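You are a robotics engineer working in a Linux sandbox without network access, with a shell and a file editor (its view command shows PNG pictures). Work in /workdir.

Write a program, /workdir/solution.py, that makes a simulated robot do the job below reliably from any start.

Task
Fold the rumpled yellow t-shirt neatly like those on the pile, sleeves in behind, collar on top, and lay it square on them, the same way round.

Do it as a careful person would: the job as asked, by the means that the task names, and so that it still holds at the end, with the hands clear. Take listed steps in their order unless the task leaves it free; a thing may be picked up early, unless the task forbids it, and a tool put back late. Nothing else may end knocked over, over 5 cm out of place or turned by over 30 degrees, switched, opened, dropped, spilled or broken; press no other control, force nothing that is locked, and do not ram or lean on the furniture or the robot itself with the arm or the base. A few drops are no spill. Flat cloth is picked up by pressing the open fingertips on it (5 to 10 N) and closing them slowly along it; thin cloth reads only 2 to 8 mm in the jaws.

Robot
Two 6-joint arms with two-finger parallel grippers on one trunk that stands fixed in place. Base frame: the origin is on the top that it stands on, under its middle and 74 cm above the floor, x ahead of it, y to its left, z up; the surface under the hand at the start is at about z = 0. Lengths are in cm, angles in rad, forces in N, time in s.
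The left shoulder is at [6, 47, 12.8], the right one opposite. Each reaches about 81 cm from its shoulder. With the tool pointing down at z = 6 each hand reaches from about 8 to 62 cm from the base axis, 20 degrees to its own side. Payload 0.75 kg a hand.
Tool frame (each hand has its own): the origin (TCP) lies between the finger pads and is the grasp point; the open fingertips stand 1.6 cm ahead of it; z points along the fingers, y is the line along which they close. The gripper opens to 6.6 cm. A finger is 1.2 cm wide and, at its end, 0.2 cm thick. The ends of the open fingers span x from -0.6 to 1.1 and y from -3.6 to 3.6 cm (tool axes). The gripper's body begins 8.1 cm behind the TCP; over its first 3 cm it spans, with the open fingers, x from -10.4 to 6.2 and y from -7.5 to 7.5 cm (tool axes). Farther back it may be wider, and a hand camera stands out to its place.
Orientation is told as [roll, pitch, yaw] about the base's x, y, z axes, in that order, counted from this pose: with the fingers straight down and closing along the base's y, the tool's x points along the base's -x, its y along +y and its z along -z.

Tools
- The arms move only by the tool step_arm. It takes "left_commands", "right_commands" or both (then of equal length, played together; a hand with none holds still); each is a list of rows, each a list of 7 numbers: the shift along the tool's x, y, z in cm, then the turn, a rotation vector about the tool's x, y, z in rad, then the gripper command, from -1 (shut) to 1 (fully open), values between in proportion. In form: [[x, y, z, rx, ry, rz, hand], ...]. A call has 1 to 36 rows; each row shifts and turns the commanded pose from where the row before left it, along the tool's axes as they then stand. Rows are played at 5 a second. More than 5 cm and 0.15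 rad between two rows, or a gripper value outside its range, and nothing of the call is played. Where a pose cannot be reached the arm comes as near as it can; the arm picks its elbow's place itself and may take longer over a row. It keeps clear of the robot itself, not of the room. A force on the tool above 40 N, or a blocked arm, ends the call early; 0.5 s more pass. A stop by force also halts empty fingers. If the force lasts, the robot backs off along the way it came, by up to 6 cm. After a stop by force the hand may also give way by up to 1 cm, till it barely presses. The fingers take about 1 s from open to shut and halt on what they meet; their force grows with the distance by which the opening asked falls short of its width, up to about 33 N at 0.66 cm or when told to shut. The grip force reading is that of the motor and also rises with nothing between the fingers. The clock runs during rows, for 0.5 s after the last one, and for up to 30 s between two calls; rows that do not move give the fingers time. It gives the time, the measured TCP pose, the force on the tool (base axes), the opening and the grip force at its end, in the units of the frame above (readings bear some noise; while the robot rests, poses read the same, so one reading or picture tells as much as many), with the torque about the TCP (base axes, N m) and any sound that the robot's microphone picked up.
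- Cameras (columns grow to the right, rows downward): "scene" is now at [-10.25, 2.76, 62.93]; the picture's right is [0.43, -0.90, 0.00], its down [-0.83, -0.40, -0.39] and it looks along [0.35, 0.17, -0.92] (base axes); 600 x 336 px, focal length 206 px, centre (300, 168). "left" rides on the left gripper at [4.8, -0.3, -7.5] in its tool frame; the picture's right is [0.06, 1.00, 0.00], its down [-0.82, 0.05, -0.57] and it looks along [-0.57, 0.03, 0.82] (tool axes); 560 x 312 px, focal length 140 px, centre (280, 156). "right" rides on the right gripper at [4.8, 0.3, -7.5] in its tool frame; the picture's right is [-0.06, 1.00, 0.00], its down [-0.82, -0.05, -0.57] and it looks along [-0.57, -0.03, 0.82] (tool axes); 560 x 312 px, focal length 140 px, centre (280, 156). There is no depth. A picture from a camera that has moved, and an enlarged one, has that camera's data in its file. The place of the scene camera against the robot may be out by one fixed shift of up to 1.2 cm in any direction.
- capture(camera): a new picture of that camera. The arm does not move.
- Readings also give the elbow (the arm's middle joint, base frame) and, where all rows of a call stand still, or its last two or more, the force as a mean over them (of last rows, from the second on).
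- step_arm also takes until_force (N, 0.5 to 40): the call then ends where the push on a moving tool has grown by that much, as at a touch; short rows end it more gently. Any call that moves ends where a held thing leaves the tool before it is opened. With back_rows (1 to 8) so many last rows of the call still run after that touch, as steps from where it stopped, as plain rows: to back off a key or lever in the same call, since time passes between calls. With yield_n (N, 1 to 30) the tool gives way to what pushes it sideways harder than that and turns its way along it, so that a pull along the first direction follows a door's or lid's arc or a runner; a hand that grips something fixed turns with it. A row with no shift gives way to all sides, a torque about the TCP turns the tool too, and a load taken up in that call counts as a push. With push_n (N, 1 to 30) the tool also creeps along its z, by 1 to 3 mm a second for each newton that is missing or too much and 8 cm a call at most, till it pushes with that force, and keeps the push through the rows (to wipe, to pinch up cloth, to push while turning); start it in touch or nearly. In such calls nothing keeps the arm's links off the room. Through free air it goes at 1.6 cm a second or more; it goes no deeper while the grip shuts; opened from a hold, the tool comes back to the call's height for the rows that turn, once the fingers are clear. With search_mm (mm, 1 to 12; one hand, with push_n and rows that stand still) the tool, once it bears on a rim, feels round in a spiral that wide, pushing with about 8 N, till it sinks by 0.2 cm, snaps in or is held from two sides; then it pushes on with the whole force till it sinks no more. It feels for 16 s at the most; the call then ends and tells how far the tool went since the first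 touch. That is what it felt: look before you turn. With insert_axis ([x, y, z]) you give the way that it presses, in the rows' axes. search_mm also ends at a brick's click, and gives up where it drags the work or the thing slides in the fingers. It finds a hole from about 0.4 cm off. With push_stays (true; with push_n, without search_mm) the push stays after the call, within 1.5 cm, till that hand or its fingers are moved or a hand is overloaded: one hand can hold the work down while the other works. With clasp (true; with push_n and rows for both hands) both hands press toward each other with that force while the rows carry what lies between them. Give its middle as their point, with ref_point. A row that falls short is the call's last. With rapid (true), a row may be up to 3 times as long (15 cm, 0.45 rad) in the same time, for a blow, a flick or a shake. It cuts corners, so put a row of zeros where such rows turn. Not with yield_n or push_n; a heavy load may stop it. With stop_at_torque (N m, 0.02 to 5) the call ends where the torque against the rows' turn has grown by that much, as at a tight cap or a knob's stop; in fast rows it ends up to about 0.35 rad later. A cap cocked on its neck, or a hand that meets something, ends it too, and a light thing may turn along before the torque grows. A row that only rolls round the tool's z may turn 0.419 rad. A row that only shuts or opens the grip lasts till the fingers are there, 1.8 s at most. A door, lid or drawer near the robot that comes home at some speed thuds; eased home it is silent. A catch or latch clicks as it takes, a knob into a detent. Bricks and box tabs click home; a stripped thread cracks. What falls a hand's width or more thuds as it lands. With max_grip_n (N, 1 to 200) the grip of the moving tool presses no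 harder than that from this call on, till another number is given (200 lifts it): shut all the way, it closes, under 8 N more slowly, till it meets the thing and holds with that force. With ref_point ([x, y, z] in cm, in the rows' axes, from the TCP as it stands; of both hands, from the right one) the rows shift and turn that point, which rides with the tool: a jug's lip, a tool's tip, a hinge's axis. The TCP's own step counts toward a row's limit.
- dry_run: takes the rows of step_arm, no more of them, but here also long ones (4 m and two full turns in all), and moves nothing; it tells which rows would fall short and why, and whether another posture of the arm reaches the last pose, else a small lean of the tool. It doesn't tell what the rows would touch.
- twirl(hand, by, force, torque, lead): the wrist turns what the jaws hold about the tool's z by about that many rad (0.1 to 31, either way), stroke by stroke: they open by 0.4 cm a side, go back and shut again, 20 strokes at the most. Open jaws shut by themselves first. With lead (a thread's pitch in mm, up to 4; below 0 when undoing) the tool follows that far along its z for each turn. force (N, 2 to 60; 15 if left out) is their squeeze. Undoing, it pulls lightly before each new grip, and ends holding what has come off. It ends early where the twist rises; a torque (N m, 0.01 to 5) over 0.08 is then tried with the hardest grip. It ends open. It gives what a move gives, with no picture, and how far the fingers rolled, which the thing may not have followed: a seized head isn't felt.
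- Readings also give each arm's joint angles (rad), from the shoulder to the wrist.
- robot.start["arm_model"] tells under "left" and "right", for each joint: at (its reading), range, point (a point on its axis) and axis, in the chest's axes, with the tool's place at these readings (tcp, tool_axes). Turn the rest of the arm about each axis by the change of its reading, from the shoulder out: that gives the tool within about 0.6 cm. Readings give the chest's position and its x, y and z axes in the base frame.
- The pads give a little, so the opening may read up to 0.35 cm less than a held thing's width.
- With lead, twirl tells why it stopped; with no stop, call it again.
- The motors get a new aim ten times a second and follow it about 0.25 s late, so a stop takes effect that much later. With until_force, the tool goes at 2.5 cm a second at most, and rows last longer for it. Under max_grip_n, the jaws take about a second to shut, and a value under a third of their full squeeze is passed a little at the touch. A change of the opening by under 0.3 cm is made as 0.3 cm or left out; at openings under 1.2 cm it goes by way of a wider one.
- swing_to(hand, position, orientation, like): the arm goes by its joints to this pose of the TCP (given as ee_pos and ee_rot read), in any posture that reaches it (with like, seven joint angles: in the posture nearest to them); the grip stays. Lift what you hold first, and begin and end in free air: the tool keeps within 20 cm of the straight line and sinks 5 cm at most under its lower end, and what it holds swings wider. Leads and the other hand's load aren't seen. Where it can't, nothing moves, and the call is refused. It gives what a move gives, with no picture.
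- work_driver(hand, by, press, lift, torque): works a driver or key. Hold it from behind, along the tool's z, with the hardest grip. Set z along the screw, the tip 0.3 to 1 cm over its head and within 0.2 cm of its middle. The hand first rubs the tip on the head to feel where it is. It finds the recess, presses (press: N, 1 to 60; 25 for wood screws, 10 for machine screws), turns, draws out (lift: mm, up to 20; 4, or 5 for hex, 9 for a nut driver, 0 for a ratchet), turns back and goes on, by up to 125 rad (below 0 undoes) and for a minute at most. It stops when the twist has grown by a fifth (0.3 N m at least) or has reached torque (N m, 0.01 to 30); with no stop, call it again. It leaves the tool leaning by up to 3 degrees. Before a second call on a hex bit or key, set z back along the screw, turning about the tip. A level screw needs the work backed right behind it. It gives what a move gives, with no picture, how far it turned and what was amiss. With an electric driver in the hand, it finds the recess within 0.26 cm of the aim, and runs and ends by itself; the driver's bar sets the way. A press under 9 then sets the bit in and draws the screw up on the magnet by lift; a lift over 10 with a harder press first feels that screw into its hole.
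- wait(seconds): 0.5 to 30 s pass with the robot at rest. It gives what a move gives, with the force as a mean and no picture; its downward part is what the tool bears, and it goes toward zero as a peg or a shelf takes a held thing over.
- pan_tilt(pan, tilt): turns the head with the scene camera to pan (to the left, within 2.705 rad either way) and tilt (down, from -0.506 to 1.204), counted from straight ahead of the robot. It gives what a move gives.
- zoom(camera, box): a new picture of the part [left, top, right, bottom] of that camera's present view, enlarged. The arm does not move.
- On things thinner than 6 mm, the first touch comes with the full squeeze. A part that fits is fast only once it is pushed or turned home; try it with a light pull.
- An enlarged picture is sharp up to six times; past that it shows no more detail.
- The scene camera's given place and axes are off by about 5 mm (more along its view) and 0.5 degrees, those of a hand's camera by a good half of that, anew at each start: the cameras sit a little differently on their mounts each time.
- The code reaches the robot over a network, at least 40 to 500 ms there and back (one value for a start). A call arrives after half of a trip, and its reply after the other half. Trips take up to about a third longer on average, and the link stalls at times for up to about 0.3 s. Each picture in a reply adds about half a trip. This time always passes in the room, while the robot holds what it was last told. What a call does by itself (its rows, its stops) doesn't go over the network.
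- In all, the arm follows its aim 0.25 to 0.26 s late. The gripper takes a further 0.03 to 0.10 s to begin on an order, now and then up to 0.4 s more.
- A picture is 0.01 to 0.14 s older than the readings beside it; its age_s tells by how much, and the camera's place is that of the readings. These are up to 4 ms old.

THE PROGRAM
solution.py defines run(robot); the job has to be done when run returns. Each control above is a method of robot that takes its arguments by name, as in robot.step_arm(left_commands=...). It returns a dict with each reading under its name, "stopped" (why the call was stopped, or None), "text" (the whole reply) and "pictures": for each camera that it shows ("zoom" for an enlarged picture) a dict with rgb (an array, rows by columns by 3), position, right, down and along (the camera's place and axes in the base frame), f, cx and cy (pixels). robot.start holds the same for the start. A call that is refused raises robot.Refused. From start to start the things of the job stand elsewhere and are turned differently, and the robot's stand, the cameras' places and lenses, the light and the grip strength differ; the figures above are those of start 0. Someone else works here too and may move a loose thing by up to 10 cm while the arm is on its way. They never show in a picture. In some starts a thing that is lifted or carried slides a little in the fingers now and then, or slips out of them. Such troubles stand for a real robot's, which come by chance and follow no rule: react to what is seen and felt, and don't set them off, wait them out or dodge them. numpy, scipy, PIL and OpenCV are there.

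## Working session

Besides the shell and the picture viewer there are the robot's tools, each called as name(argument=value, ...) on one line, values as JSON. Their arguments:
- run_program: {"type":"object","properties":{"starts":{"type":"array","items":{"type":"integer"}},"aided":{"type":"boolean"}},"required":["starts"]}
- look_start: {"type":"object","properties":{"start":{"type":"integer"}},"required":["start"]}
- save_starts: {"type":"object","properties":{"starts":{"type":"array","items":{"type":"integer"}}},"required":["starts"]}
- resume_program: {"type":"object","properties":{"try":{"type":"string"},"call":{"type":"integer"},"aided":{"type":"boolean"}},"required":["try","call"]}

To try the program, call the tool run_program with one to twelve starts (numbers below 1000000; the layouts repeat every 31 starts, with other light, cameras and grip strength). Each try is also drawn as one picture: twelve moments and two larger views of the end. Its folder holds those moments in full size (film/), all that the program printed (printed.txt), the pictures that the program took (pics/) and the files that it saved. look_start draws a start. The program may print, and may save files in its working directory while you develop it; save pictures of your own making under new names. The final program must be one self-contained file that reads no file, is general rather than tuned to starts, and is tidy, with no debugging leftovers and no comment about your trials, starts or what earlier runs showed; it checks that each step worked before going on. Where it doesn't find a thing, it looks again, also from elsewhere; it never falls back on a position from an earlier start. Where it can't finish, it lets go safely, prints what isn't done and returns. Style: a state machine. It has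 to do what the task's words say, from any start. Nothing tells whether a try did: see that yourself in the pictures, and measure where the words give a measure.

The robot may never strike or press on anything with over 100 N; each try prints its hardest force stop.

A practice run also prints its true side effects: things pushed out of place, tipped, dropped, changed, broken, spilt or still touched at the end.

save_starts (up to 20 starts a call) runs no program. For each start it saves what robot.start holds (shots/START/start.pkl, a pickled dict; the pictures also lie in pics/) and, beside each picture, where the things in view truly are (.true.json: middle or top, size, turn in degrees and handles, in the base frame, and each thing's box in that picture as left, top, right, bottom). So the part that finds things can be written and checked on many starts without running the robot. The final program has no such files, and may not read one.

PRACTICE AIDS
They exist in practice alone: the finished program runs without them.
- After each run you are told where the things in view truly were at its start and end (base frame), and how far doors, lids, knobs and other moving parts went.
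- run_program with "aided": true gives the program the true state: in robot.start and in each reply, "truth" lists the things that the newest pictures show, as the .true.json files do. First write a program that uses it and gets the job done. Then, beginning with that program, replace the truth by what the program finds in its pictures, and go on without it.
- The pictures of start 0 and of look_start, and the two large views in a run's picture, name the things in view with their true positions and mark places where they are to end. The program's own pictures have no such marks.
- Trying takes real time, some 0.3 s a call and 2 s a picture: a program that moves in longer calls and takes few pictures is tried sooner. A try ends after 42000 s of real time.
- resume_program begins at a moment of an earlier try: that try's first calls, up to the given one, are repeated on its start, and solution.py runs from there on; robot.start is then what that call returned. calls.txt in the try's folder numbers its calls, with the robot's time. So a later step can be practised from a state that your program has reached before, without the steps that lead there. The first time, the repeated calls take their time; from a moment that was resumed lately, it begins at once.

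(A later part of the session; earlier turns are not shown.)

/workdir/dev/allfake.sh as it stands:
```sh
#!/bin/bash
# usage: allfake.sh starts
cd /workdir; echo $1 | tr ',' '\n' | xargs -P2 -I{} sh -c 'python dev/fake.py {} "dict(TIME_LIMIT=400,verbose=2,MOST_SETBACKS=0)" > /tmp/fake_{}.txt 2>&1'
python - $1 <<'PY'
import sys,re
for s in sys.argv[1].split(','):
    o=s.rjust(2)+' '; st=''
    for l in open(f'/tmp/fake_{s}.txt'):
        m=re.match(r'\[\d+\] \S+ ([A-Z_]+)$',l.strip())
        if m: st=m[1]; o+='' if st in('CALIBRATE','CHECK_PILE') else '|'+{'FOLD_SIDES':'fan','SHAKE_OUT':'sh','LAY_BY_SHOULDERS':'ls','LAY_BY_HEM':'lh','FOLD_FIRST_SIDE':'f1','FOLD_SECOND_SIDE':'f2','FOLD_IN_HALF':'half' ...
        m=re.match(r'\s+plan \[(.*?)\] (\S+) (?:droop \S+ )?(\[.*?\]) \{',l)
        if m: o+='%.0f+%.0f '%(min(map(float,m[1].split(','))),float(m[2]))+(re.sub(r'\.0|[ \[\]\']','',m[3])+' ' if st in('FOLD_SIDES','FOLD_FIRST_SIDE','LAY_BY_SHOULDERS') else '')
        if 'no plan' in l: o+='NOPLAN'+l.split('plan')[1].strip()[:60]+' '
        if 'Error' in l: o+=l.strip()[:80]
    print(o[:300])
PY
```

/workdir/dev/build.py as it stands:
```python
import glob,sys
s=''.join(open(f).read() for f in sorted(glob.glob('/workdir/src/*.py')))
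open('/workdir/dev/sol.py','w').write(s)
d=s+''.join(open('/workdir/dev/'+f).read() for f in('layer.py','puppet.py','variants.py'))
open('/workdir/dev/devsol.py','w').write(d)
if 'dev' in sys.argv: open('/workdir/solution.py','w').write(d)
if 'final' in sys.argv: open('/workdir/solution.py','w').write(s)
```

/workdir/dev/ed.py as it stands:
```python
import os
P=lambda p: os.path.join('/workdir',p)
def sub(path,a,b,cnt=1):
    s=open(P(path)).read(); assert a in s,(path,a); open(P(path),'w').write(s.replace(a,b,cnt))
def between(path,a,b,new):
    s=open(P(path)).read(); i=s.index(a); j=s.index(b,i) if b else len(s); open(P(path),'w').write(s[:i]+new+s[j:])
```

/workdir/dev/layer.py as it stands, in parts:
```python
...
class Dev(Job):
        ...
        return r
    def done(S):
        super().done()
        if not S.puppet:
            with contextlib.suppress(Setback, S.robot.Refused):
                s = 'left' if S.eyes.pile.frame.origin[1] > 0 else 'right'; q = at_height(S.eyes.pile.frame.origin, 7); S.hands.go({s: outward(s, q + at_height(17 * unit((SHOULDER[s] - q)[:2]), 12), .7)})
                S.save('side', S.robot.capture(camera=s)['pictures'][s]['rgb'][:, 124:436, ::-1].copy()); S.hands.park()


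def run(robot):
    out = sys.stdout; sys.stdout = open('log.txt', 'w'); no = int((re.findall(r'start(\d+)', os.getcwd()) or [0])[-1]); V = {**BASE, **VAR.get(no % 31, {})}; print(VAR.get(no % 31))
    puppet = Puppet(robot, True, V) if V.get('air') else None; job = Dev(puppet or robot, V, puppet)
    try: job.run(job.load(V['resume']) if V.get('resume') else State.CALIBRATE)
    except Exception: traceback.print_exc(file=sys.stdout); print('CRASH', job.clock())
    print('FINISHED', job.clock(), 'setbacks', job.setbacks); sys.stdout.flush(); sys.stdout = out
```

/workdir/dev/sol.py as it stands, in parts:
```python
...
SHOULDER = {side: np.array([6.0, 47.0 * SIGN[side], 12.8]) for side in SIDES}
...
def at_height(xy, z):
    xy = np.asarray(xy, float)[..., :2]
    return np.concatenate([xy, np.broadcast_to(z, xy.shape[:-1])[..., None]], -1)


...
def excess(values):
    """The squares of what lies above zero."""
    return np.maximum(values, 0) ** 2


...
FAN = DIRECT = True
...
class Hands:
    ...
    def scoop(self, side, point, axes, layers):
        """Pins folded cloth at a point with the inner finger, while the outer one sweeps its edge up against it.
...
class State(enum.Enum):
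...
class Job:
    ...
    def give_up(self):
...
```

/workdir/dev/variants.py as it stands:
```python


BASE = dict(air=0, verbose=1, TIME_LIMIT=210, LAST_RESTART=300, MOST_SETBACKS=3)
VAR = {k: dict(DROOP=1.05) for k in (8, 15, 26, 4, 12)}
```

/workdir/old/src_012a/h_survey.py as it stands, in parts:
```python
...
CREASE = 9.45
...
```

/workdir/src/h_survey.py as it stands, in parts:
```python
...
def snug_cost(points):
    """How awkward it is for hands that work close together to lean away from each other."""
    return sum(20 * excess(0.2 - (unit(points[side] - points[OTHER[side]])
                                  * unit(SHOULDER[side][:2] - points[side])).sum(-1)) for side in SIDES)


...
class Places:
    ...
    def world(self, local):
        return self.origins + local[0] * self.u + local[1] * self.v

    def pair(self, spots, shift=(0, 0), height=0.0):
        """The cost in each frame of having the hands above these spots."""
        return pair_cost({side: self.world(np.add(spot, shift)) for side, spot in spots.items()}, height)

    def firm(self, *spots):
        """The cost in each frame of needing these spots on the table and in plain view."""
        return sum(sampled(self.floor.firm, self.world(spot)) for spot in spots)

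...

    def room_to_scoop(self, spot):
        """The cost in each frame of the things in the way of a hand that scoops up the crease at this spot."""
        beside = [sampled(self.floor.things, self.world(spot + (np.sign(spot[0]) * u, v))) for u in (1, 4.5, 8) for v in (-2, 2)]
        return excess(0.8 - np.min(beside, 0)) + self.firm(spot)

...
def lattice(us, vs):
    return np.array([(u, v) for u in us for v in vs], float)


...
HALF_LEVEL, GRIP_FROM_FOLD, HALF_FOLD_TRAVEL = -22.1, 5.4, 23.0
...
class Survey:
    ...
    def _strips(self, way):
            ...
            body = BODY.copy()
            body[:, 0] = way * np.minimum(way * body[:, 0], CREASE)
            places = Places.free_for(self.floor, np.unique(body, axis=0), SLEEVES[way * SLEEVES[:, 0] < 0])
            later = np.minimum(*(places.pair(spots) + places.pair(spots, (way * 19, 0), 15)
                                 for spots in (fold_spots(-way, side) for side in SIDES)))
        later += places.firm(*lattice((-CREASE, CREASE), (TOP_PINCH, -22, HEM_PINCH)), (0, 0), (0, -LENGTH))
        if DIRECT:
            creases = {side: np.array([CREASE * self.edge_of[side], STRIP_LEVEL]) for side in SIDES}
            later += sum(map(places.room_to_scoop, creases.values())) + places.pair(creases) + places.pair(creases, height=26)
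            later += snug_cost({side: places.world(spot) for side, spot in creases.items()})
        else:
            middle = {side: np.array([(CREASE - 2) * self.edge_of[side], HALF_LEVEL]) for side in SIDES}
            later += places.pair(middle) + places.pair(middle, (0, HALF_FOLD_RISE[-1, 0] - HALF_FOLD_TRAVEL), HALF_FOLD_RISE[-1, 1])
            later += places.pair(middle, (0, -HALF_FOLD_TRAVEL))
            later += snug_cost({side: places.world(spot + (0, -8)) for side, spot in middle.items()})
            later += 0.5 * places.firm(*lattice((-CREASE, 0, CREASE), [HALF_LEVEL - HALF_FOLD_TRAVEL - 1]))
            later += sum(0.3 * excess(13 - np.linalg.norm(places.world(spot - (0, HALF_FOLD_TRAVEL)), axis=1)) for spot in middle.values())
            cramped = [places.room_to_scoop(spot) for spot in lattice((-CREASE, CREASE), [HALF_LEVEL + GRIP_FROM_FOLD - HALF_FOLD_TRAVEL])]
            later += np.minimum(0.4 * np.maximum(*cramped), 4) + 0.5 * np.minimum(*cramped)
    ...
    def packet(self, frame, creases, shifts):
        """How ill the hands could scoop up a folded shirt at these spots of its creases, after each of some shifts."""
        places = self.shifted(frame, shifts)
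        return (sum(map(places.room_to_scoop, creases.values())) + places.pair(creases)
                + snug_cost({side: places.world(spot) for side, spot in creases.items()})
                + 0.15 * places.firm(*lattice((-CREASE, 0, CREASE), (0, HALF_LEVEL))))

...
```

```bash
cd /workdir; python - <<'EOF'
import sys; sys.path.insert(0,'dev')
from ed import *
sub('src/h_survey.py','''    def room_to_scoop(self, spot):
        """The cost in each frame of the things in the way of a hand that scoops up the crease at this spot."""''','''    def scoop(self, creases):
        """The cost in each frame of having the hands scoop up the creases at these spots, leaning in from either side."""
        cost = self.pair(creases) + snug_cost({side: self.world(spot) for side, spot in creases.items()})
        for side, spot in creases.items():
            span = np.linalg.norm(at_height(self.world(spot + (7 * np.sign(spot[0]), 0)), 19) - SHOULDER[side], axis=-1)
            cost += self.room_to_scoop(spot) + 0.05 * excess(span - 53) + excess(span - 57.5)
        return cost

    def room_to_scoop(self, spot):
        """The cost in each frame of the things in the way of a hand that scoops up the crease at this spot."""''')
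sub('src/h_survey.py','''            later += sum(map(places.room_to_scoop, creases.values())) + places.pair(creases) + places.pair(creases, height=26)
            later += snug_cost({side: places.world(spot) for side, spot in creases.items()})
''','''            later += places.scoop(creases) + places.pair(creases, height=26)
''')
sub('src/h_survey.py','''        return (sum(map(places.room_to_scoop, creases.values())) + places.pair(creases)
                + snug_cost({side: places.world(spot) for side, spot in creases.items()})
                + 0.15 * places.firm(*lattice((-CREASE, 0, CREASE), (0, HALF_LEVEL))))''','''        return places.scoop(creases) + 0.15 * places.firm(*lattice((-CREASE, 0, CREASE), (0, HALF_LEVEL)))''')
EOF
python dev/build.py; dev/allfake.sh 0,2,4,5,9,11,12,14,15,21,23,25,26,28; for s in 5 25; do python dev/fake.py $s "dict(TIME_LIMIT=400,verbose=2,DIRECT=False)" 2>&1 | cut -c1-220 | grep "plan\|costs\|[A-Z]\{4\}" | tail -12; done;  python dev/fake.py 9 "dict(TIME_LIMIT=400,verbose=2,FAN=False)" 2>&1 | cut -c1-220 | grep "plan\|costs\|[A-Z]\{4\}" | tail -12
```

```text
 0 |sh 32+0 33+1 |ls 25+3 (29,20,7) |fan 12+5 1,(31,19,7),right |pile 0+9 |DONE 
 2 |sh 9+0 9+1 |ls 6+1 (37,14,0) |fan 2+3 1,(31,13,7),right |pile 0+7 |DONE 
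 4 |sh 10+0 10+0 |ls 7+1 (37,14,0) |fan 3+3 1,(31,15,7),right |pile 0+12 |DONE 
 5 |sh 6+0 6+0 |ls 5+1 (37,12,0) |fan 2+2 1,(31,11,15),right |pile 0+7 |DONE 
 9 |sh 6+0 6+0 |ls 4+1 (37,8,7) |fan 1+2 -1,(31,10,22),right |pile 0+8 |DONE 
11 |sh 15+0 15+1 |ls 12+2 (37,16,0) |fan 4+3 1,(31,17,15),right |pile 0+8 |DONE 
12 |sh 6+0 6+0 |ls 3+1 (37,8,0) |fan 1+3 -1,(31,10,22),right |pile 0+18 |DONE 
14 |sh 7+0 7+0 |ls 4+1 (37,8,7) |fan 1+2 -1,(31,10,22),right |pile 0+11 |DONE 
15 |sh 4+0 3+0 |ls 3+1 (37,6,0) |fan 1+2 -1,(31,10,22),right |pile 0+13 |DONE 
21 |sh 9+0 8+1 |ls 6+2 (31,12,150) |fan 2+4 -1,(31,12,15),right |pile 0+11 |DONE 
23 |sh 148+25 137+12 |ls 108+5 (17,-22,-7) |fan 70+9 -1,(18,-21,142),right |pile 0+10 |DONE 
25 |sh 7+0 6+0 |ls 6+1 (35,12,0) |fan 1+2 1,(31,11,15),right |pile 0+7 |DONE 
26 |sh 6+0 6+1 |ls 5+2 (35,4,-38) |fan 2+1 1,(31,2,-45),left |pile 0+16 |DONE 
28 |sh 15+0 15+0 |ls 12+2 (37,16,0) |fan 4+3 1,(31,17,15),right |pile 0+8 |DONE 
   plan [7.3, 18.5] 0.5 [([41.0, 10.0], 158)] {'l': [(-56, 12), (-26, 60), (-26, 12)], 'r': [(33, 5), (63, 36), (63, 12)]} 0.2s
[35] 50s/3 LAY_BY_SHOULDERS
   plan [172.6, 6.2] 1.2 [([37.0, 12.0], 0)] {'r': [(72, 45), (56, 48), (56, 36)], 'l': [(-49, 10), (-66, 24), (-66, 12)]} 0.2s
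[54] 81s/3 FOLD_SIDES
   plan [2.8, 8.6, 3.1, 119.6] 2.3 [1, ([33.0, 15.0], 22), 'right'] {'l': [(-10, 35), (22, 60), (22, 12), (13, 12)], 'r': [(10, 5), (42, 12), (42, 48), (33, 12)]} 0.5s
[74] 113s/4 FOLD_IN_HALF
   plan [0.0] 2.3 [] {'l': [(-67, 30), (-67, 36), (-67, 36)], 'r': [(113, 35), (113, 60), (113, 36)]} 0.1s
   packet State.LAY_ON_PILE stay 0.0 {'left': (1.8, array([-3.,  0.])), 'right': (5.3, array([3. , 2.4]))}
[91] 141s/5 LAY_ON_PILE
   plan [0.0, 4.0, 10.0, 20.0] 10.5 droop 0.65 [] {'l': ['sw0', '46/-30/-6', '46/-30/-6', '46/0/-6'], 'r': ['sw-12', '46/-30/-6', '46/-30/-0', '32/-0/-6']} 1.6s
[130] 198s/6 CHECK_PILE
[131] 202s/6 DONE
   plan [7.0, 18.8] 0.5 [([42.0, 9.0], 165)] {'l': [(-56, 12), (-19, 48), (-19, 12)], 'r': [(33, 5), (70, 36), (70, 12)]} 0.2s
[36] 50s/2 LAY_BY_SHOULDERS
   plan [137.9, 6.2] 1.3 [([35.0, 12.0], 0)] {'r': [(80, 50), (56, 48), (56, 36)], 'l': [(-42, 10), (-66, 24), (-66, 12)]} 0.2s
[55] 82s/3 FOLD_SIDES
   plan [1.8, 10.2, 2.5, 105.5] 2.0 [1, ([33.0, 13.0], 22), 'right'] {'l': [(-10, 35), (22, 60), (22, 12), (13, 12)], 'r': [(0, 5), (32, 12), (32, 36), (23, 12)]} 0.5s
[75] 114s/4 FOLD_IN_HALF
   plan [0.0] 2.2 [] {'l': [(-68, 30), (-68, 36), (-68, 36)], 'r': [(112, 35), (112, 48), (112, 36)]} 0.1s
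   packet State.LAY_ON_PILE stay 0.0 {'left': (1.8, array([-3.,  0.])), 'right': (6.1, array([3. , 0.6]))}
[92] 142s/4 LAY_ON_PILE
   plan [0.0, 4.0, 10.0, 20.0] 9.8 droop 0.65 [] {'l': ['sw0', '46/-30/-6', '46/-30/-6', '46/-0/-6'], 'r': ['sw0', '46/-30/-6', '46/-30/-0', '32/-0/-6']} 1.0s
[131] 199s/5 CHECK_PILE
[132] 203s/5 DONE
   plan [8.3, 14.6] 0.3 ['left', ([34.0, 17.0], 38)] {'l': [(-61, 20), (-61, 72), (-51, 12)]} 0.1s
   plan [8.0, 19.1] 0.5 [([44.0, 7.0], 165)] {'l': [(-51, 12), (-14, 60), (-14, 12)], 'r': [(33, 5), (70, 36), (70, 12)]} 0.2s
[36] 50s/3 LAY_BY_SHOULDERS
   plan [127.2, 6.8] 1.3 [([37.0, 12.0], 0)] {'r': [(80, 50), (56, 48), (56, 36)], 'l': [(-42, 10), (-66, 24), (-66, 12)]} 0.2s
[54] 81s/3 FOLD_FIRST_SIDE
   plan [3.3, 9.3, 15.7, 130.5] 2.3 [1, ([32.0, 6.0], 30), 'right'] {'l': [(-10, 35), (21, 12), (21, 24)], 'r': [(0, 0), (31, 84), (31, 12)]} 0.2s
[72] 111s/4 FOLD_SECOND_SIDE
   plan [0.0, 63.9] 0.7 ['right'] {'l': [(30, 0), (26, 36), (30, 12)], 'r': [(30, 0), (26, 0), (30, 0)]} 0.2s
[89] 137s/4 LAY_ON_PILE
   plan [0.0, 4.0, 10.0, 20.0] 8.3 droop 0.00 [] {'l': ['sw0', '60/0/-6', '74/0/0', '46/-0/-6'], 'r': ['sw0', '74/-0/-0', '60/-0/-6', '60/-0/-6']} 0.9s
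[128] 192s/5 CHECK_PILE
[129] 196s/5 DONE
```

```bash
cd /workdir; for r in 026 027; do for d in runs/${r}_start*; do python - $d <<'EOF'
import sys,re
d=sys.argv[1]; o=[]
for l in open(d+'/log.txt'):
    m=re.match(r'\[\d+\] (\d+)s/\d+ ([A-Z_]+)$',l.strip())
    if m and m[2]!='CALIBRATE': o.append({'SHAKE_OUT':'sh','LAY_BY_SHOULDERS':'ls','LAY_BY_HEM':'lh','FOLD_FIRST_SIDE':'f1@'+m[1],'FOLD_SECOND_SIDE':'f2','FOLD_IN_HALF':'half','SHIFT_PACKET':'shift','LAY_ON_PILE':'pile'}.get(m[2],m[2]))
s=int(d.split('start')[1]); print(d[5:],s%31,' '.join(o))
EOF
done; done
```

```text
026_start12 12 sh ls f1@88 f2 half shift pile CHECK_PILE DONE
026_start33 2 sh ls RECOVER sh ls GIVE_UP
026_start34 3 sh lh sh ls GIVE_UP
026_start36 5 sh ls f1@79 f2 f1@129 f2 GIVE_UP
026_start39 8 sh ls sh sh GIVE_UP
026_start40 9 sh ls f1@96 f2 half shift pile CHECK_PILE DONE
026_start45 14 sh ls f1@92 f2 half shift pile CHECK_PILE DONE
026_start52 21 sh ls lh f1@110 f2 half GIVE_UP
026_start55 24 sh ls f1@89 f1@119 f1@148 GIVE_UP
026_start56 25 sh ls f1@79 f2 half shift pile CHECK_PILE DONE
026_start58 27 sh ls lh f1@122 GIVE_UP
026_start60 29 sh ls f1@101 f2 half shift pile CHECK_PILE DONE
027_start32 1 sh sh lh RECOVER sh sh GIVE_UP
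027_start35 4 sh ls f1@90 RECOVER sh sh sh GIVE_UP
027_start38 7 sh ls ls lh f1@136 f2 half GIVE_UP
027_start42 11 sh lh ls f1@109 f1@141 sh GIVE_UP
027_start46 15 sh ls f1@84 f2 half sh lh GIVE_UP
027_start47 16 sh ls f1@80 f2 half shift shift shift pile GIVE_UP
027_start49 18 sh lh RECOVER lh RECOVER sh RECOVER GIVE_UP
027_start50 19 sh ls f1@83 f2 f1@135 sh sh GIVE_UP
027_start57 26 sh ls f1@85 f2 half sh sh GIVE_UP
027_start70 8 sh ls ls sh ls f1@155 f1@182 sh GIVE_UP
027_start74 12 sh ls f1@100 f2 half sh GIVE_UP
027_start87 25 sh ls f1@90 f2 f1@141 sh GIVE_UP
```

```bash
cd /workdir; python - <<'EOF'
import sys; sys.path.insert(0,'dev')
from ed import *
sub('dev/layer.py','''    def done(S):
        super().done()
        if not S.puppet:''','''    def give_up(S):
        super().give_up()
        if S.last_move is State.LAY_ON_PILE: S.side_view()
    def done(S): super().done(); S.side_view()
    def side_view(S):
        if not S.puppet:''')
sub('dev/layer.py',"V = {**BASE, **VAR.get(no % 31, {})}; print(VAR.get(no % 31))","V = {**BASE, **VAR.get(no, {})}; print(VAR.get(no))")
open('dev/variants.py','w').write('''

BASE = dict(air=0, verbose=1, TIME_LIMIT=175, LAST_RESTART=0, MOST_SETBACKS=2, LENIENCE=1.5)
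VAR = {**{k: dict(DIRECT=False) for k in (36, 45, 60, 55)}, **{k: dict(FAN=False) for k in (40, 46)}}
''')
EOF
python dev/build.py dev; python dev/fake.py 25 "dict(TIME_LIMIT=400,verbose=1)" 2>&1 | tail -3
```

```text
[113] 168s/5 CHECK_PILE
[114] 172s/5 DONE
The shirt lies folded on the pile.
```

run_program(starts=[12,36,40,45,56,60,35,46,50,57,55,74], aided=true)

```text
start 12: the program ran to its end; ended at 210 s after 125 calls; force stops 0; side effects: none; picture: runs/030_start12/film.png
truly, at the start (base frame, cm): yellow t-shirt middle [17.2, 20.6, 2.6], its own corners (two of the hem, then the upper outer ends) [[18.6, 19.3, 0.1], [17.7, 26.0, 0.1], [17.1, 30.1, 0.5], [20.4, 11.3, 0.1]], the middle of its top edge [21.7, 31.2, 0.1], 24% lying open; folded yellow t-shirt middle [30.0, -26.0, 5.2], turned -102.0 degrees; folded yellow t-shirt middle [30.6, -26.3, 3.1], turned -101.0 degrees; folded yellow t-shirt middle [29.9, -26.6, 1.0], turned -104.0 degrees; lunch box lid middle [52.7, 61.9, 6.7], turned to -0.0 degrees (shut 0.0, open 105.0); water bottle middle [53.0, -80.0, 10.7], turned -78.0 degrees; lunch box middle [53.0, 62.0, 2.2], turned -78.0 degrees
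truly, at the end (base frame, cm): yellow t-shirt middle [26.0, -24.3, 8.3], its own corners (two of the hem, then the upper outer ends) [[32.7, -23.3, 6.8], [28.9, -33.8, 6.7], [33.3, -26.2, 6.3], [31.4, -22.1, 8.0]], the middle of its top edge [34.5, -27.9, 6.5], 24% lying open; folded yellow t-shirt middle [30.0, -26.0, 5.2], turned -102.0 degrees; folded yellow t-shirt middle [30.6, -26.3, 3.1], turned -101.0 degrees; lunch box lid middle [52.7, 61.9, 6.7], turned to -0.0 degrees (shut 0.0, open 105.0); folded yellow t-shirt middle [29.9, -26.6, 1.0], turned -104.0 degrees; lunch box middle [53.0, 62.0, 2.2], turned -78.0 degrees; lid middle [53.0, -80.0, 21.0], turned -78.0 degrees; water bottle middle [53.0, -80.0, 10.7], turned -78.0 degrees
truly, parts that move: lunch box lid turns from 0 (shut) to 105 (open) degrees: -0 at the start, -0 to -0 on the way, -0 at the end

start 36: the program ran to its end; ended at 195 s after 129 calls; force stops 0; side effects: none; picture: runs/030_start36/film.png
truly, at the start (base frame, cm): yellow t-shirt middle [13.0, 19.6, 2.6], its own corners (two of the hem, then the upper outer ends) [[14.5, 18.4, 0.1], [13.2, 25.0, 0.1], [12.4, 29.1, 0.5], [16.8, 10.5, 0.1]], the middle of its top edge [16.9, 30.5, 0.1], 24% lying open; water bottle middle [53.0, -75.0, 10.7], turned -78.0 degrees; folded yellow t-shirt middle [22.7, -22.1, 5.2], turned -58.0 degrees; lunch box lid middle [52.7, 66.9, 6.7], turned to -0.0 degrees (shut 0.0, open 105.0); folded yellow t-shirt middle [22.8, -21.8, 3.1], turned -56.0 degrees; folded yellow t-shirt middle [22.7, -22.6, 1.0], turned -59.0 degrees; lunch box middle [53.0, 67.0, 2.2], turned -78.0 degrees
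truly, at the end (base frame, cm): yellow t-shirt middle [20.0, -21.6, 8.1], its own corners (two of the hem, then the upper outer ends) [[27.1, -21.1, 6.9], [19.0, -21.3, 6.9], [22.6, -12.9, 8.0], [25.0, -21.5, 7.1]], the middle of its top edge [30.5, -16.3, 6.4], 24% lying open; folded yellow t-shirt middle [21.7, -21.4, 5.2], turned -64.0 degrees; folded yellow t-shirt middle [22.2, -21.2, 3.1], turned -61.0 degrees; folded yellow t-shirt middle [22.0, -22.1, 1.0], turned -63.0 degrees; lunch box lid middle [52.7, 66.9, 6.7], turned to -0.0 degrees (shut 0.0, open 105.0); lunch box middle [53.0, 67.0, 2.2], turned -78.0 degrees
truly, parts that move: lunch box lid turns from 0 (shut) to 105 (open) degrees: -0 at the start, -0 to -0 on the way, -0 at the end

start 40: the program ran to its end; ended at 277 s after 155 calls; force stops 2, the hardest at 48 N; side effects: none; picture: runs/030_start40/film.png
truly, at the start (base frame, cm): yellow t-shirt middle [12.2, 20.8, 2.6], its own corners (two of the hem, then the upper outer ends) [[13.9, 20.0, 0.1], [11.0, 26.0, 0.1], [9.2, 29.8, 0.5], [18.1, 12.9, 0.1]], the middle of its top edge [13.2, 32.3, 0.1], 24% lying open; folded yellow t-shirt middle [26.7, -23.2, 5.2], turned -73.0 degrees; folded yellow t-shirt middle [27.1, -22.5, 3.1], turned -72.0 degrees; lunch box lid middle [52.7, 61.9, 6.7], turned to -0.0 degrees (shut 0.0, open 105.0); folded yellow t-shirt middle [26.8, -23.0, 1.0], turned -75.0 degrees; lunch box middle [53.0, 62.0, 2.2], turned -78.0 degrees; water bottle middle [53.0, -80.0, 10.7], turned -78.0 degrees
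truly, at the end (base frame, cm): yellow t-shirt middle [25.0, -22.8, 8.2], its own corners (two of the hem, then the upper outer ends) [[30.8, -15.6, 7.0], [34.4, -26.2, 8.5], [30.1, -21.8, 7.5], [30.4, -22.5, 8.5]], the middle of its top edge [33.5, -17.6, 6.8], 27% lying open; lunch box lid middle [52.7, 61.9, 6.7], turned to -0.0 degrees (shut 0.0, open 105.0); folded yellow t-shirt middle [26.7, -23.2, 5.2], turned -73.0 degrees; folded yellow t-shirt middle [27.1, -22.5, 3.1], turned -72.0 degrees; folded yellow t-shirt middle [26.8, -23.0, 1.0], turned -75.0 degrees; lunch box middle [53.0, 62.0, 2.2], turned -78.0 degrees; water bottle middle [53.0, -80.0, 10.7], turned -78.0 degrees
truly, parts that move: lunch box lid turns from 0 (shut) to 105 (open) degrees: -0 at the start, -0 to -0 on the way, -0 at the end

start 45: the program ran to its end; ended at 242 s after 138 calls; force stops 0; side effects: none; picture: runs/030_start45/film.png
truly, at the start (base frame, cm): yellow t-shirt middle [18.6, 8.4, 2.6], its own corners (two of the hem, then the upper outer ends) [[20.3, 7.8, 0.1], [16.8, 13.5, 0.1], [14.5, 17.0, 0.5], [25.3, 1.2, 0.1]], the middle of its top edge [18.2, 19.9, 0.1], 24% lying open; folded yellow t-shirt middle [29.6, -24.9, 5.2], turned -82.0 degrees; folded yellow t-shirt middle [30.3, -23.8, 3.1], turned -81.0 degrees; folded yellow t-shirt middle [29.8, -24.5, 1.0], turned -83.0 degrees; lunch box lid middle [52.7, 51.9, 6.7], turned to -0.0 degrees (shut 0.0, open 105.0)
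truly, at the end (base frame, cm): yellow t-shirt middle [28.9, -24.7, 7.8], its own corners (two of the hem, then the upper outer ends) [[36.0, -27.2, 6.8], [37.4, -24.0, 6.7], [35.3, -18.7, 7.3], [36.4, -27.3, 8.7]], the middle of its top edge [39.3, -24.5, 6.4], 25% lying open; lunch box lid middle [52.7, 51.9, 6.7], turned to -0.0 degrees (shut 0.0, open 105.0); folded yellow t-shirt middle [29.6, -24.9, 5.2], turned -82.0 degrees; lunch box middle [53.0, 52.0, 2.2], turned -78.0 degrees; folded yellow t-shirt middle [30.3, -23.8, 3.1], turned -81.0 degrees; folded yellow t-shirt middle [29.8, -24.5, 1.0], turned -83.0 degrees
truly, parts that move: lunch box lid turns from 0 (shut) to 105 (open) degrees: -0 at the start, -0 to -0 on the way, -0 at the end

start 56: the program ran to its end; ended at 224 s after 149 calls; force stops 0; side effects: none; picture: runs/030_start56/film.png
truly, at the start (base frame, cm): yellow t-shirt middle [7.6, 15.0, 2.6], its own corners (two of the hem, then the upper outer ends) [[9.4, 14.5, 0.1], [5.4, 19.9, 0.1], [2.9, 23.2, 0.5], [14.9, 8.4, 0.1]], the middle of its top edge [6.3, 26.4, 0.1], 24% lying open; folded yellow t-shirt middle [24.6, -21.5, 5.2], turned -68.0 degrees; folded yellow t-shirt middle [25.0, -21.2, 3.1], turned -67.0 degrees; folded yellow t-shirt middle [24.7, -21.8, 1.0], turned -69.0 degrees; lunch box lid middle [47.7, 56.9, 6.7], turned to -0.0 degrees (shut 0.0, open 105.0); water bottle middle [48.0, -85.0, 10.7], turned -78.0 degrees; lunch box middle [48.0, 57.0, 2.2], turned -78.0 degrees
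truly, at the end (base frame, cm): yellow t-shirt middle [32.0, 10.0, 0.8], its own corners (two of the hem, then the upper outer ends) [[14.2, 0.2, 0.2], [11.0, 8.5, 1.0], [43.0, 18.9, 0.6], [45.9, 7.1, 0.1]], the middle of its top edge [49.0, 16.6, 0.2], 41% lying open; lunch box lid middle [47.7, 56.9, 6.7], turned to -0.0 degrees (shut 0.0, open 105.0); lunch box middle [48.0, 57.0, 2.2], turned -78.0 degrees; folded yellow t-shirt middle [24.6, -21.5, 5.2], turned -68.0 degrees; folded yellow t-shirt middle [25.0, -21.2, 3.1], turned -67.0 degrees; folded yellow t-shirt middle [24.7, -21.8, 1.0], turned -69.0 degrees; lid middle [48.0, -85.0, 21.0], turned -78.0 degrees; water bottle middle [48.0, -85.0, 10.7], turned -78.0 degrees
truly, parts that move: lunch box lid turns from 0 (shut) to 105 (open) degrees: -0 at the start, -0 to -0 on the way, -0 at the end

start 60: the program ran to its end; ended at 258 s after 129 calls; force stops 0; side effects: none; picture: runs/030_start60/film.png
truly, at the start (base frame, cm): yellow t-shirt middle [10.1, 14.0, 2.6], its own corners (two of the hem, then the upper outer ends) [[11.8, 13.0, 0.1], [9.4, 19.3, 0.1], [7.9, 23.2, 0.5], [15.4, 5.6, 0.1]], the middle of its top edge [12.0, 25.3, 0.1], 24% lying open; water bottle middle [48.0, -85.0, 10.7], turned -78.0 degrees; lunch box lid middle [47.7, 56.9, 6.7], turned to -0.0 degrees (shut 0.0, open 105.0); folded yellow t-shirt middle [6.2, -21.8, 5.2], turned -89.0 degrees
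truly, at the end (base frame, cm): yellow t-shirt middle [4.0, -22.3, 7.9], its own corners (two of the hem, then the upper outer ends) [[10.8, -23.0, 6.9], [8.0, -22.2, 6.7], [11.4, -17.2, 8.7], [9.2, -28.8, 7.3]], the middle of its top edge [15.2, -21.4, 6.4], 25% lying open; folded yellow t-shirt middle [6.2, -21.8, 5.2], turned -89.0 degrees; lunch box lid middle [47.7, 56.9, 6.7], turned to -0.0 degrees (shut 0.0, open 105.0); folded yellow t-shirt middle [7.0, -21.2, 3.1], turned -88.0 degrees; folded yellow t-shirt middle [6.2, -22.0, 1.0], turned -91.0 degrees; lunch box middle [48.0, 57.0, 2.2], turned -78.0 degrees
truly, parts that move: lunch box lid turns from 0 (shut) to 105 (open) degrees: -0 at the start, -0 to -0 on the way, -0 at the end

start 35: the program ran to its end; ended at 194 s after 122 calls; force stops 0; side effects: none; picture: runs/030_start35/film.png
truly, at the start (base frame, cm): yellow t-shirt middle [19.5, 13.5, 2.6], its own corners (two of the hem, then the upper outer ends) [[21.3, 12.9, 0.1], [17.7, 18.5, 0.1], [15.3, 22.1, 0.5], [26.4, 6.4, 0.1]], the middle of its top edge [19.0, 25.0, 0.1], 24% lying open; folded yellow t-shirt middle [23.5, -18.7, 5.2], turned -112.0 degrees; folded yellow t-shirt middle [24.0, -18.4, 3.1], turned -111.0 degrees; folded yellow t-shirt middle [23.3, -18.6, 1.0], turned -113.0 degrees; water bottle middle [53.0, -85.0, 10.7], turned -78.0 degrees
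truly, at the end (base frame, cm): yellow t-shirt middle [22.3, -17.0, 8.5], its own corners (two of the hem, then the upper outer ends) [[30.8, -17.8, 6.6], [27.1, -27.7, 6.4], [31.1, -16.9, 7.4], [24.7, -19.2, 8.3]], the middle of its top edge [30.7, -19.3, 8.0], 23% lying open; lunch box lid middle [52.7, 56.9, 6.7], turned to -0.0 degrees (shut 0.0, open 105.0); lunch box middle [53.0, 57.0, 2.2], turned -78.0 degrees; folded yellow t-shirt middle [23.5, -18.7, 5.2], turned -112.0 degrees; folded yellow t-shirt middle [24.0, -18.4, 3.1], turned -111.0 degrees; folded yellow t-shirt middle [23.3, -18.6, 1.0], turned -113.0 degrees; lid middle [53.0, -85.0, 21.0], turned -78.0 degrees
truly, parts that move: lunch box lid turns from 0 (shut) to 105 (open) degrees: -0 at the start, -0 to -0 on the way, -0 at the end

start 46: the program ran to its end; ended at 289 s after 173 calls; force stops 1, the hardest at 40 N; side effects: none; picture: runs/030_start46/film.png
truly, at the start (base frame, cm): yellow t-shirt middle [18.9, 8.7, 2.6], its own corners (two of the hem, then the upper outer ends) [[20.7, 8.3, 0.1], [16.5, 13.5, 0.1], [13.8, 16.7, 0.5], [26.5, 2.4, 0.1]], the middle of its top edge [17.1, 20.1, 0.1], 24% lying open; folded yellow t-shirt middle [14.0, -22.6, 5.2], turned -88.0 degrees; folded yellow t-shirt middle [14.7, -21.9, 3.1], turned -87.0 degrees; folded yellow t-shirt middle [14.1, -22.8, 1.0], turned -90.0 degrees; lunch box lid middle [52.7, 51.9, 6.7], turned to -0.0 degrees (shut 0.0, open 105.0); lunch box middle [53.0, 52.0, 2.2], turned -78.0 degrees
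truly, at the end (base frame, cm): yellow t-shirt middle [11.5, -22.3, 7.9], its own corners (two of the hem, then the upper outer ends) [[18.6, -11.5, 6.5], [19.4, -26.5, 7.0], [20.6, -23.8, 6.8], [16.7, -22.6, 7.4]], the middle of its top edge [20.7, -19.4, 6.5], 28% lying open; folded yellow t-shirt middle [14.0, -22.6, 5.2], turned -88.0 degrees; folded yellow t-shirt middle [14.7, -21.9, 3.1], turned -87.0 degrees; folded yellow t-shirt middle [14.1, -22.8, 1.0], turned -90.0 degrees; lunch box lid middle [52.7, 51.9, 6.7], turned to -0.0 degrees (shut 0.0, open 105.0); lunch box middle [53.0, 52.0, 2.2], turned -78.0 degrees
truly, parts that move: lunch box lid turns from 0 (shut) to 105 (open) degrees: -0 at the start, -0 to -0 on the way, -0 at the end

start 50: the program ran to its end; ended at 185 s after 116 calls; force stops 0; side effects: none; picture: runs/030_start50/film.png
truly, at the start (base frame, cm): yellow t-shirt middle [3.5, 21.2, 2.6], its own corners (two of the hem, then the upper outer ends) [[5.1, 20.1, 0.1], [3.2, 26.5, 0.1], [1.9, 30.5, 0.5], [8.1, 12.4, 0.1]], the middle of its top edge [6.3, 32.3, 0.1], 24% lying open; water bottle middle [43.0, -80.0, 10.7], turned -78.0 degrees; lunch box lid middle [42.7, 61.9, 6.7], turned to -0.0 degrees (shut 0.0, open 105.0); lunch box middle [43.0, 62.0, 2.2], turned -78.0 degrees; folded yellow t-shirt middle [5.6, -21.7, 5.2], turned -96.0 degrees
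truly, at the end (base frame, cm): yellow t-shirt middle [3.7, -21.3, 7.8], its own corners (two of the hem, then the upper outer ends) [[13.9, -18.4, 7.4], [10.2, -28.1, 6.7], [12.1, -23.5, 7.4], [13.1, -20.6, 7.6]], the middle of its top edge [13.3, -23.3, 6.6], 26% lying open; folded yellow t-shirt middle [5.6, -21.7, 5.2], turned -96.0 degrees; lunch box lid middle [42.7, 61.9, 6.7], turned to -0.0 degrees (shut 0.0, open 105.0); folded yellow t-shirt middle [6.2, -21.7, 3.1], turned -95.0 degrees; folded yellow t-shirt middle [5.5, -22.5, 1.0], turned -97.0 degrees; lunch box middle [43.0, 62.0, 2.2], turned -78.0 degrees
truly, parts that move: lunch box lid turns from 0 (shut) to 105 (open) degrees: -0 at the start, -0 to -0 on the way, -0 at the end

start 57: the program ran to its end; ended at 257 s after 161 calls; force stops 0; side effects: none; picture: runs/030_start57/film.png
truly, at the start (base frame, cm): yellow t-shirt middle [10.3, 15.9, 2.6], its own corners (two of the hem, then the upper outer ends) [[12.0, 15.3, 0.1], [8.5, 21.0, 0.1], [6.3, 24.5, 0.5], [17.0, 8.7, 0.1]], the middle of its top edge [10.0, 27.4, 0.1], 24% lying open; water bottle middle [48.0, -85.0, 10.7], turned -78.0 degrees; lunch box lid middle [47.7, 56.9, 6.7], turned to -0.0 degrees (shut 0.0, open 105.0); folded yellow t-shirt middle [10.7, -20.7, 5.2], turned -60.0 degrees; folded yellow t-shirt middle [10.8, -20.4, 3.1], turned -59.0 degrees; folded yellow t-shirt middle [10.7, -21.2, 1.0], turned -61.0 degrees; lunch box middle [48.0, 57.0, 2.2], turned -78.0 degrees
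truly, at the end (base frame, cm): yellow t-shirt middle [9.2, -20.3, 8.0], its own corners (two of the hem, then the upper outer ends) [[14.8, -12.0, 7.8], [16.9, -18.1, 8.1], [17.5, -17.5, 7.3], [14.0, -20.0, 7.2]], the middle of its top edge [17.9, -15.3, 7.2], 25% lying open; folded yellow t-shirt middle [10.7, -20.7, 5.2], turned -60.0 degrees; lunch box lid middle [47.7, 56.9, 6.7], turned to -0.0 degrees (shut 0.0, open 105.0); folded yellow t-shirt middle [10.8, -20.4, 3.1], turned -59.0 degrees; folded yellow t-shirt middle [10.7, -21.2, 1.0], turned -61.0 degrees; lunch box middle [48.0, 57.0, 2.2], turned -78.0 degrees
truly, parts that move: lunch box lid turns from 0 (shut) to 105 (open) degrees: -0 at the start, -0 to -0 on the way, -0 at the end

start 55: the program ran to its end; ended at 260 s after 153 calls; force stops 0; side effects: none; picture: runs/030_start55/film.png
truly, at the start (base frame, cm): yellow t-shirt middle [18.5, 20.9, 2.6], its own corners (two of the hem, then the upper outer ends) [[20.4, 20.4, 0.1], [16.3, 25.7, 0.1], [13.7, 29.1, 0.5], [26.0, 14.4, 0.1]], the middle of its top edge [17.1, 32.3, 0.1], 24% lying open; water bottle middle [53.0, -80.0, 10.7], turned -78.0 degrees; folded yellow t-shirt middle [13.9, -23.2, 5.2], turned -92.0 degrees; folded yellow t-shirt middle [14.5, -22.9, 3.1], turned -91.0 degrees; folded yellow t-shirt middle [13.9, -23.7, 1.0], turned -94.0 degrees
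truly, at the end (base frame, cm): yellow t-shirt middle [13.5, -23.6, 7.8], its own corners (two of the hem, then the upper outer ends) [[20.9, -25.2, 6.7], [21.9, -23.8, 6.7], [21.6, -18.1, 7.1], [18.6, -28.9, 9.2]], the middle of its top edge [23.7, -24.8, 6.5], 23% lying open; folded yellow t-shirt middle [13.9, -23.2, 5.2], turned -92.0 degrees; folded yellow t-shirt middle [14.5, -22.9, 3.1], turned -91.0 degrees; folded yellow t-shirt middle [13.9, -23.7, 1.0], turned -94.0 degrees; lunch box lid middle [52.7, 61.9, 6.7], turned to -0.0 degrees (shut 0.0, open 105.0); lunch box middle [53.0, 62.0, 2.2], turned -78.0 degrees
truly, parts that move: lunch box lid turns from 0 (shut) to 105 (open) degrees: -0 at the start, -0 to -0 on the way, -0 at the end

start 74: the program ran to its end; ended at 237 s after 126 calls; force stops 0; side effects: none; picture: runs/030_start74/film.png
truly, at the start (base frame, cm): yellow t-shirt middle [17.2, 20.6, 2.6], its own corners (two of the hem, then the upper outer ends) [[18.6, 19.3, 0.1], [17.7, 26.0, 0.1], [17.1, 30.1, 0.5], [20.4, 11.3, 0.1]], the middle of its top edge [21.7, 31.2, 0.1], 24% lying open; folded yellow t-shirt middle [30.0, -26.0, 5.2], turned -102.0 degrees; folded yellow t-shirt middle [30.6, -26.3, 3.1], turned -101.0 degrees; folded yellow t-shirt middle [29.9, -26.6, 1.0], turned -104.0 degrees; water bottle middle [53.0, -80.0, 10.7], turned -78.0 degrees
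truly, at the end (base frame, cm): yellow t-shirt middle [25.2, -23.2, 8.2], its own corners (two of the hem, then the upper outer ends) [[32.8, -25.4, 6.8], [27.9, -33.3, 6.4], [31.9, -24.6, 7.7], [33.0, -21.5, 7.3]], the middle of its top edge [34.5, -26.0, 7.4], 24% lying open; folded yellow t-shirt middle [30.0, -26.0, 5.2], turned -102.0 degrees; folded yellow t-shirt middle [30.6, -26.3, 3.1], turned -101.0 degrees; lunch box lid middle [52.7, 61.9, 6.7], turned to -0.0 degrees (shut 0.0, open 105.0); folded yellow t-shirt middle [29.9, -26.6, 1.0], turned -104.0 degrees; lunch box middle [53.0, 62.0, 2.2], turned -78.0 degrees; water bottle middle [53.0, -80.0, 10.7], turned -78.0 degrees
truly, parts that move: lunch box lid turns from 0 (shut) to 105 (open) degrees: -0 at the start, -0 to -0 on the way, -0 at the end
```

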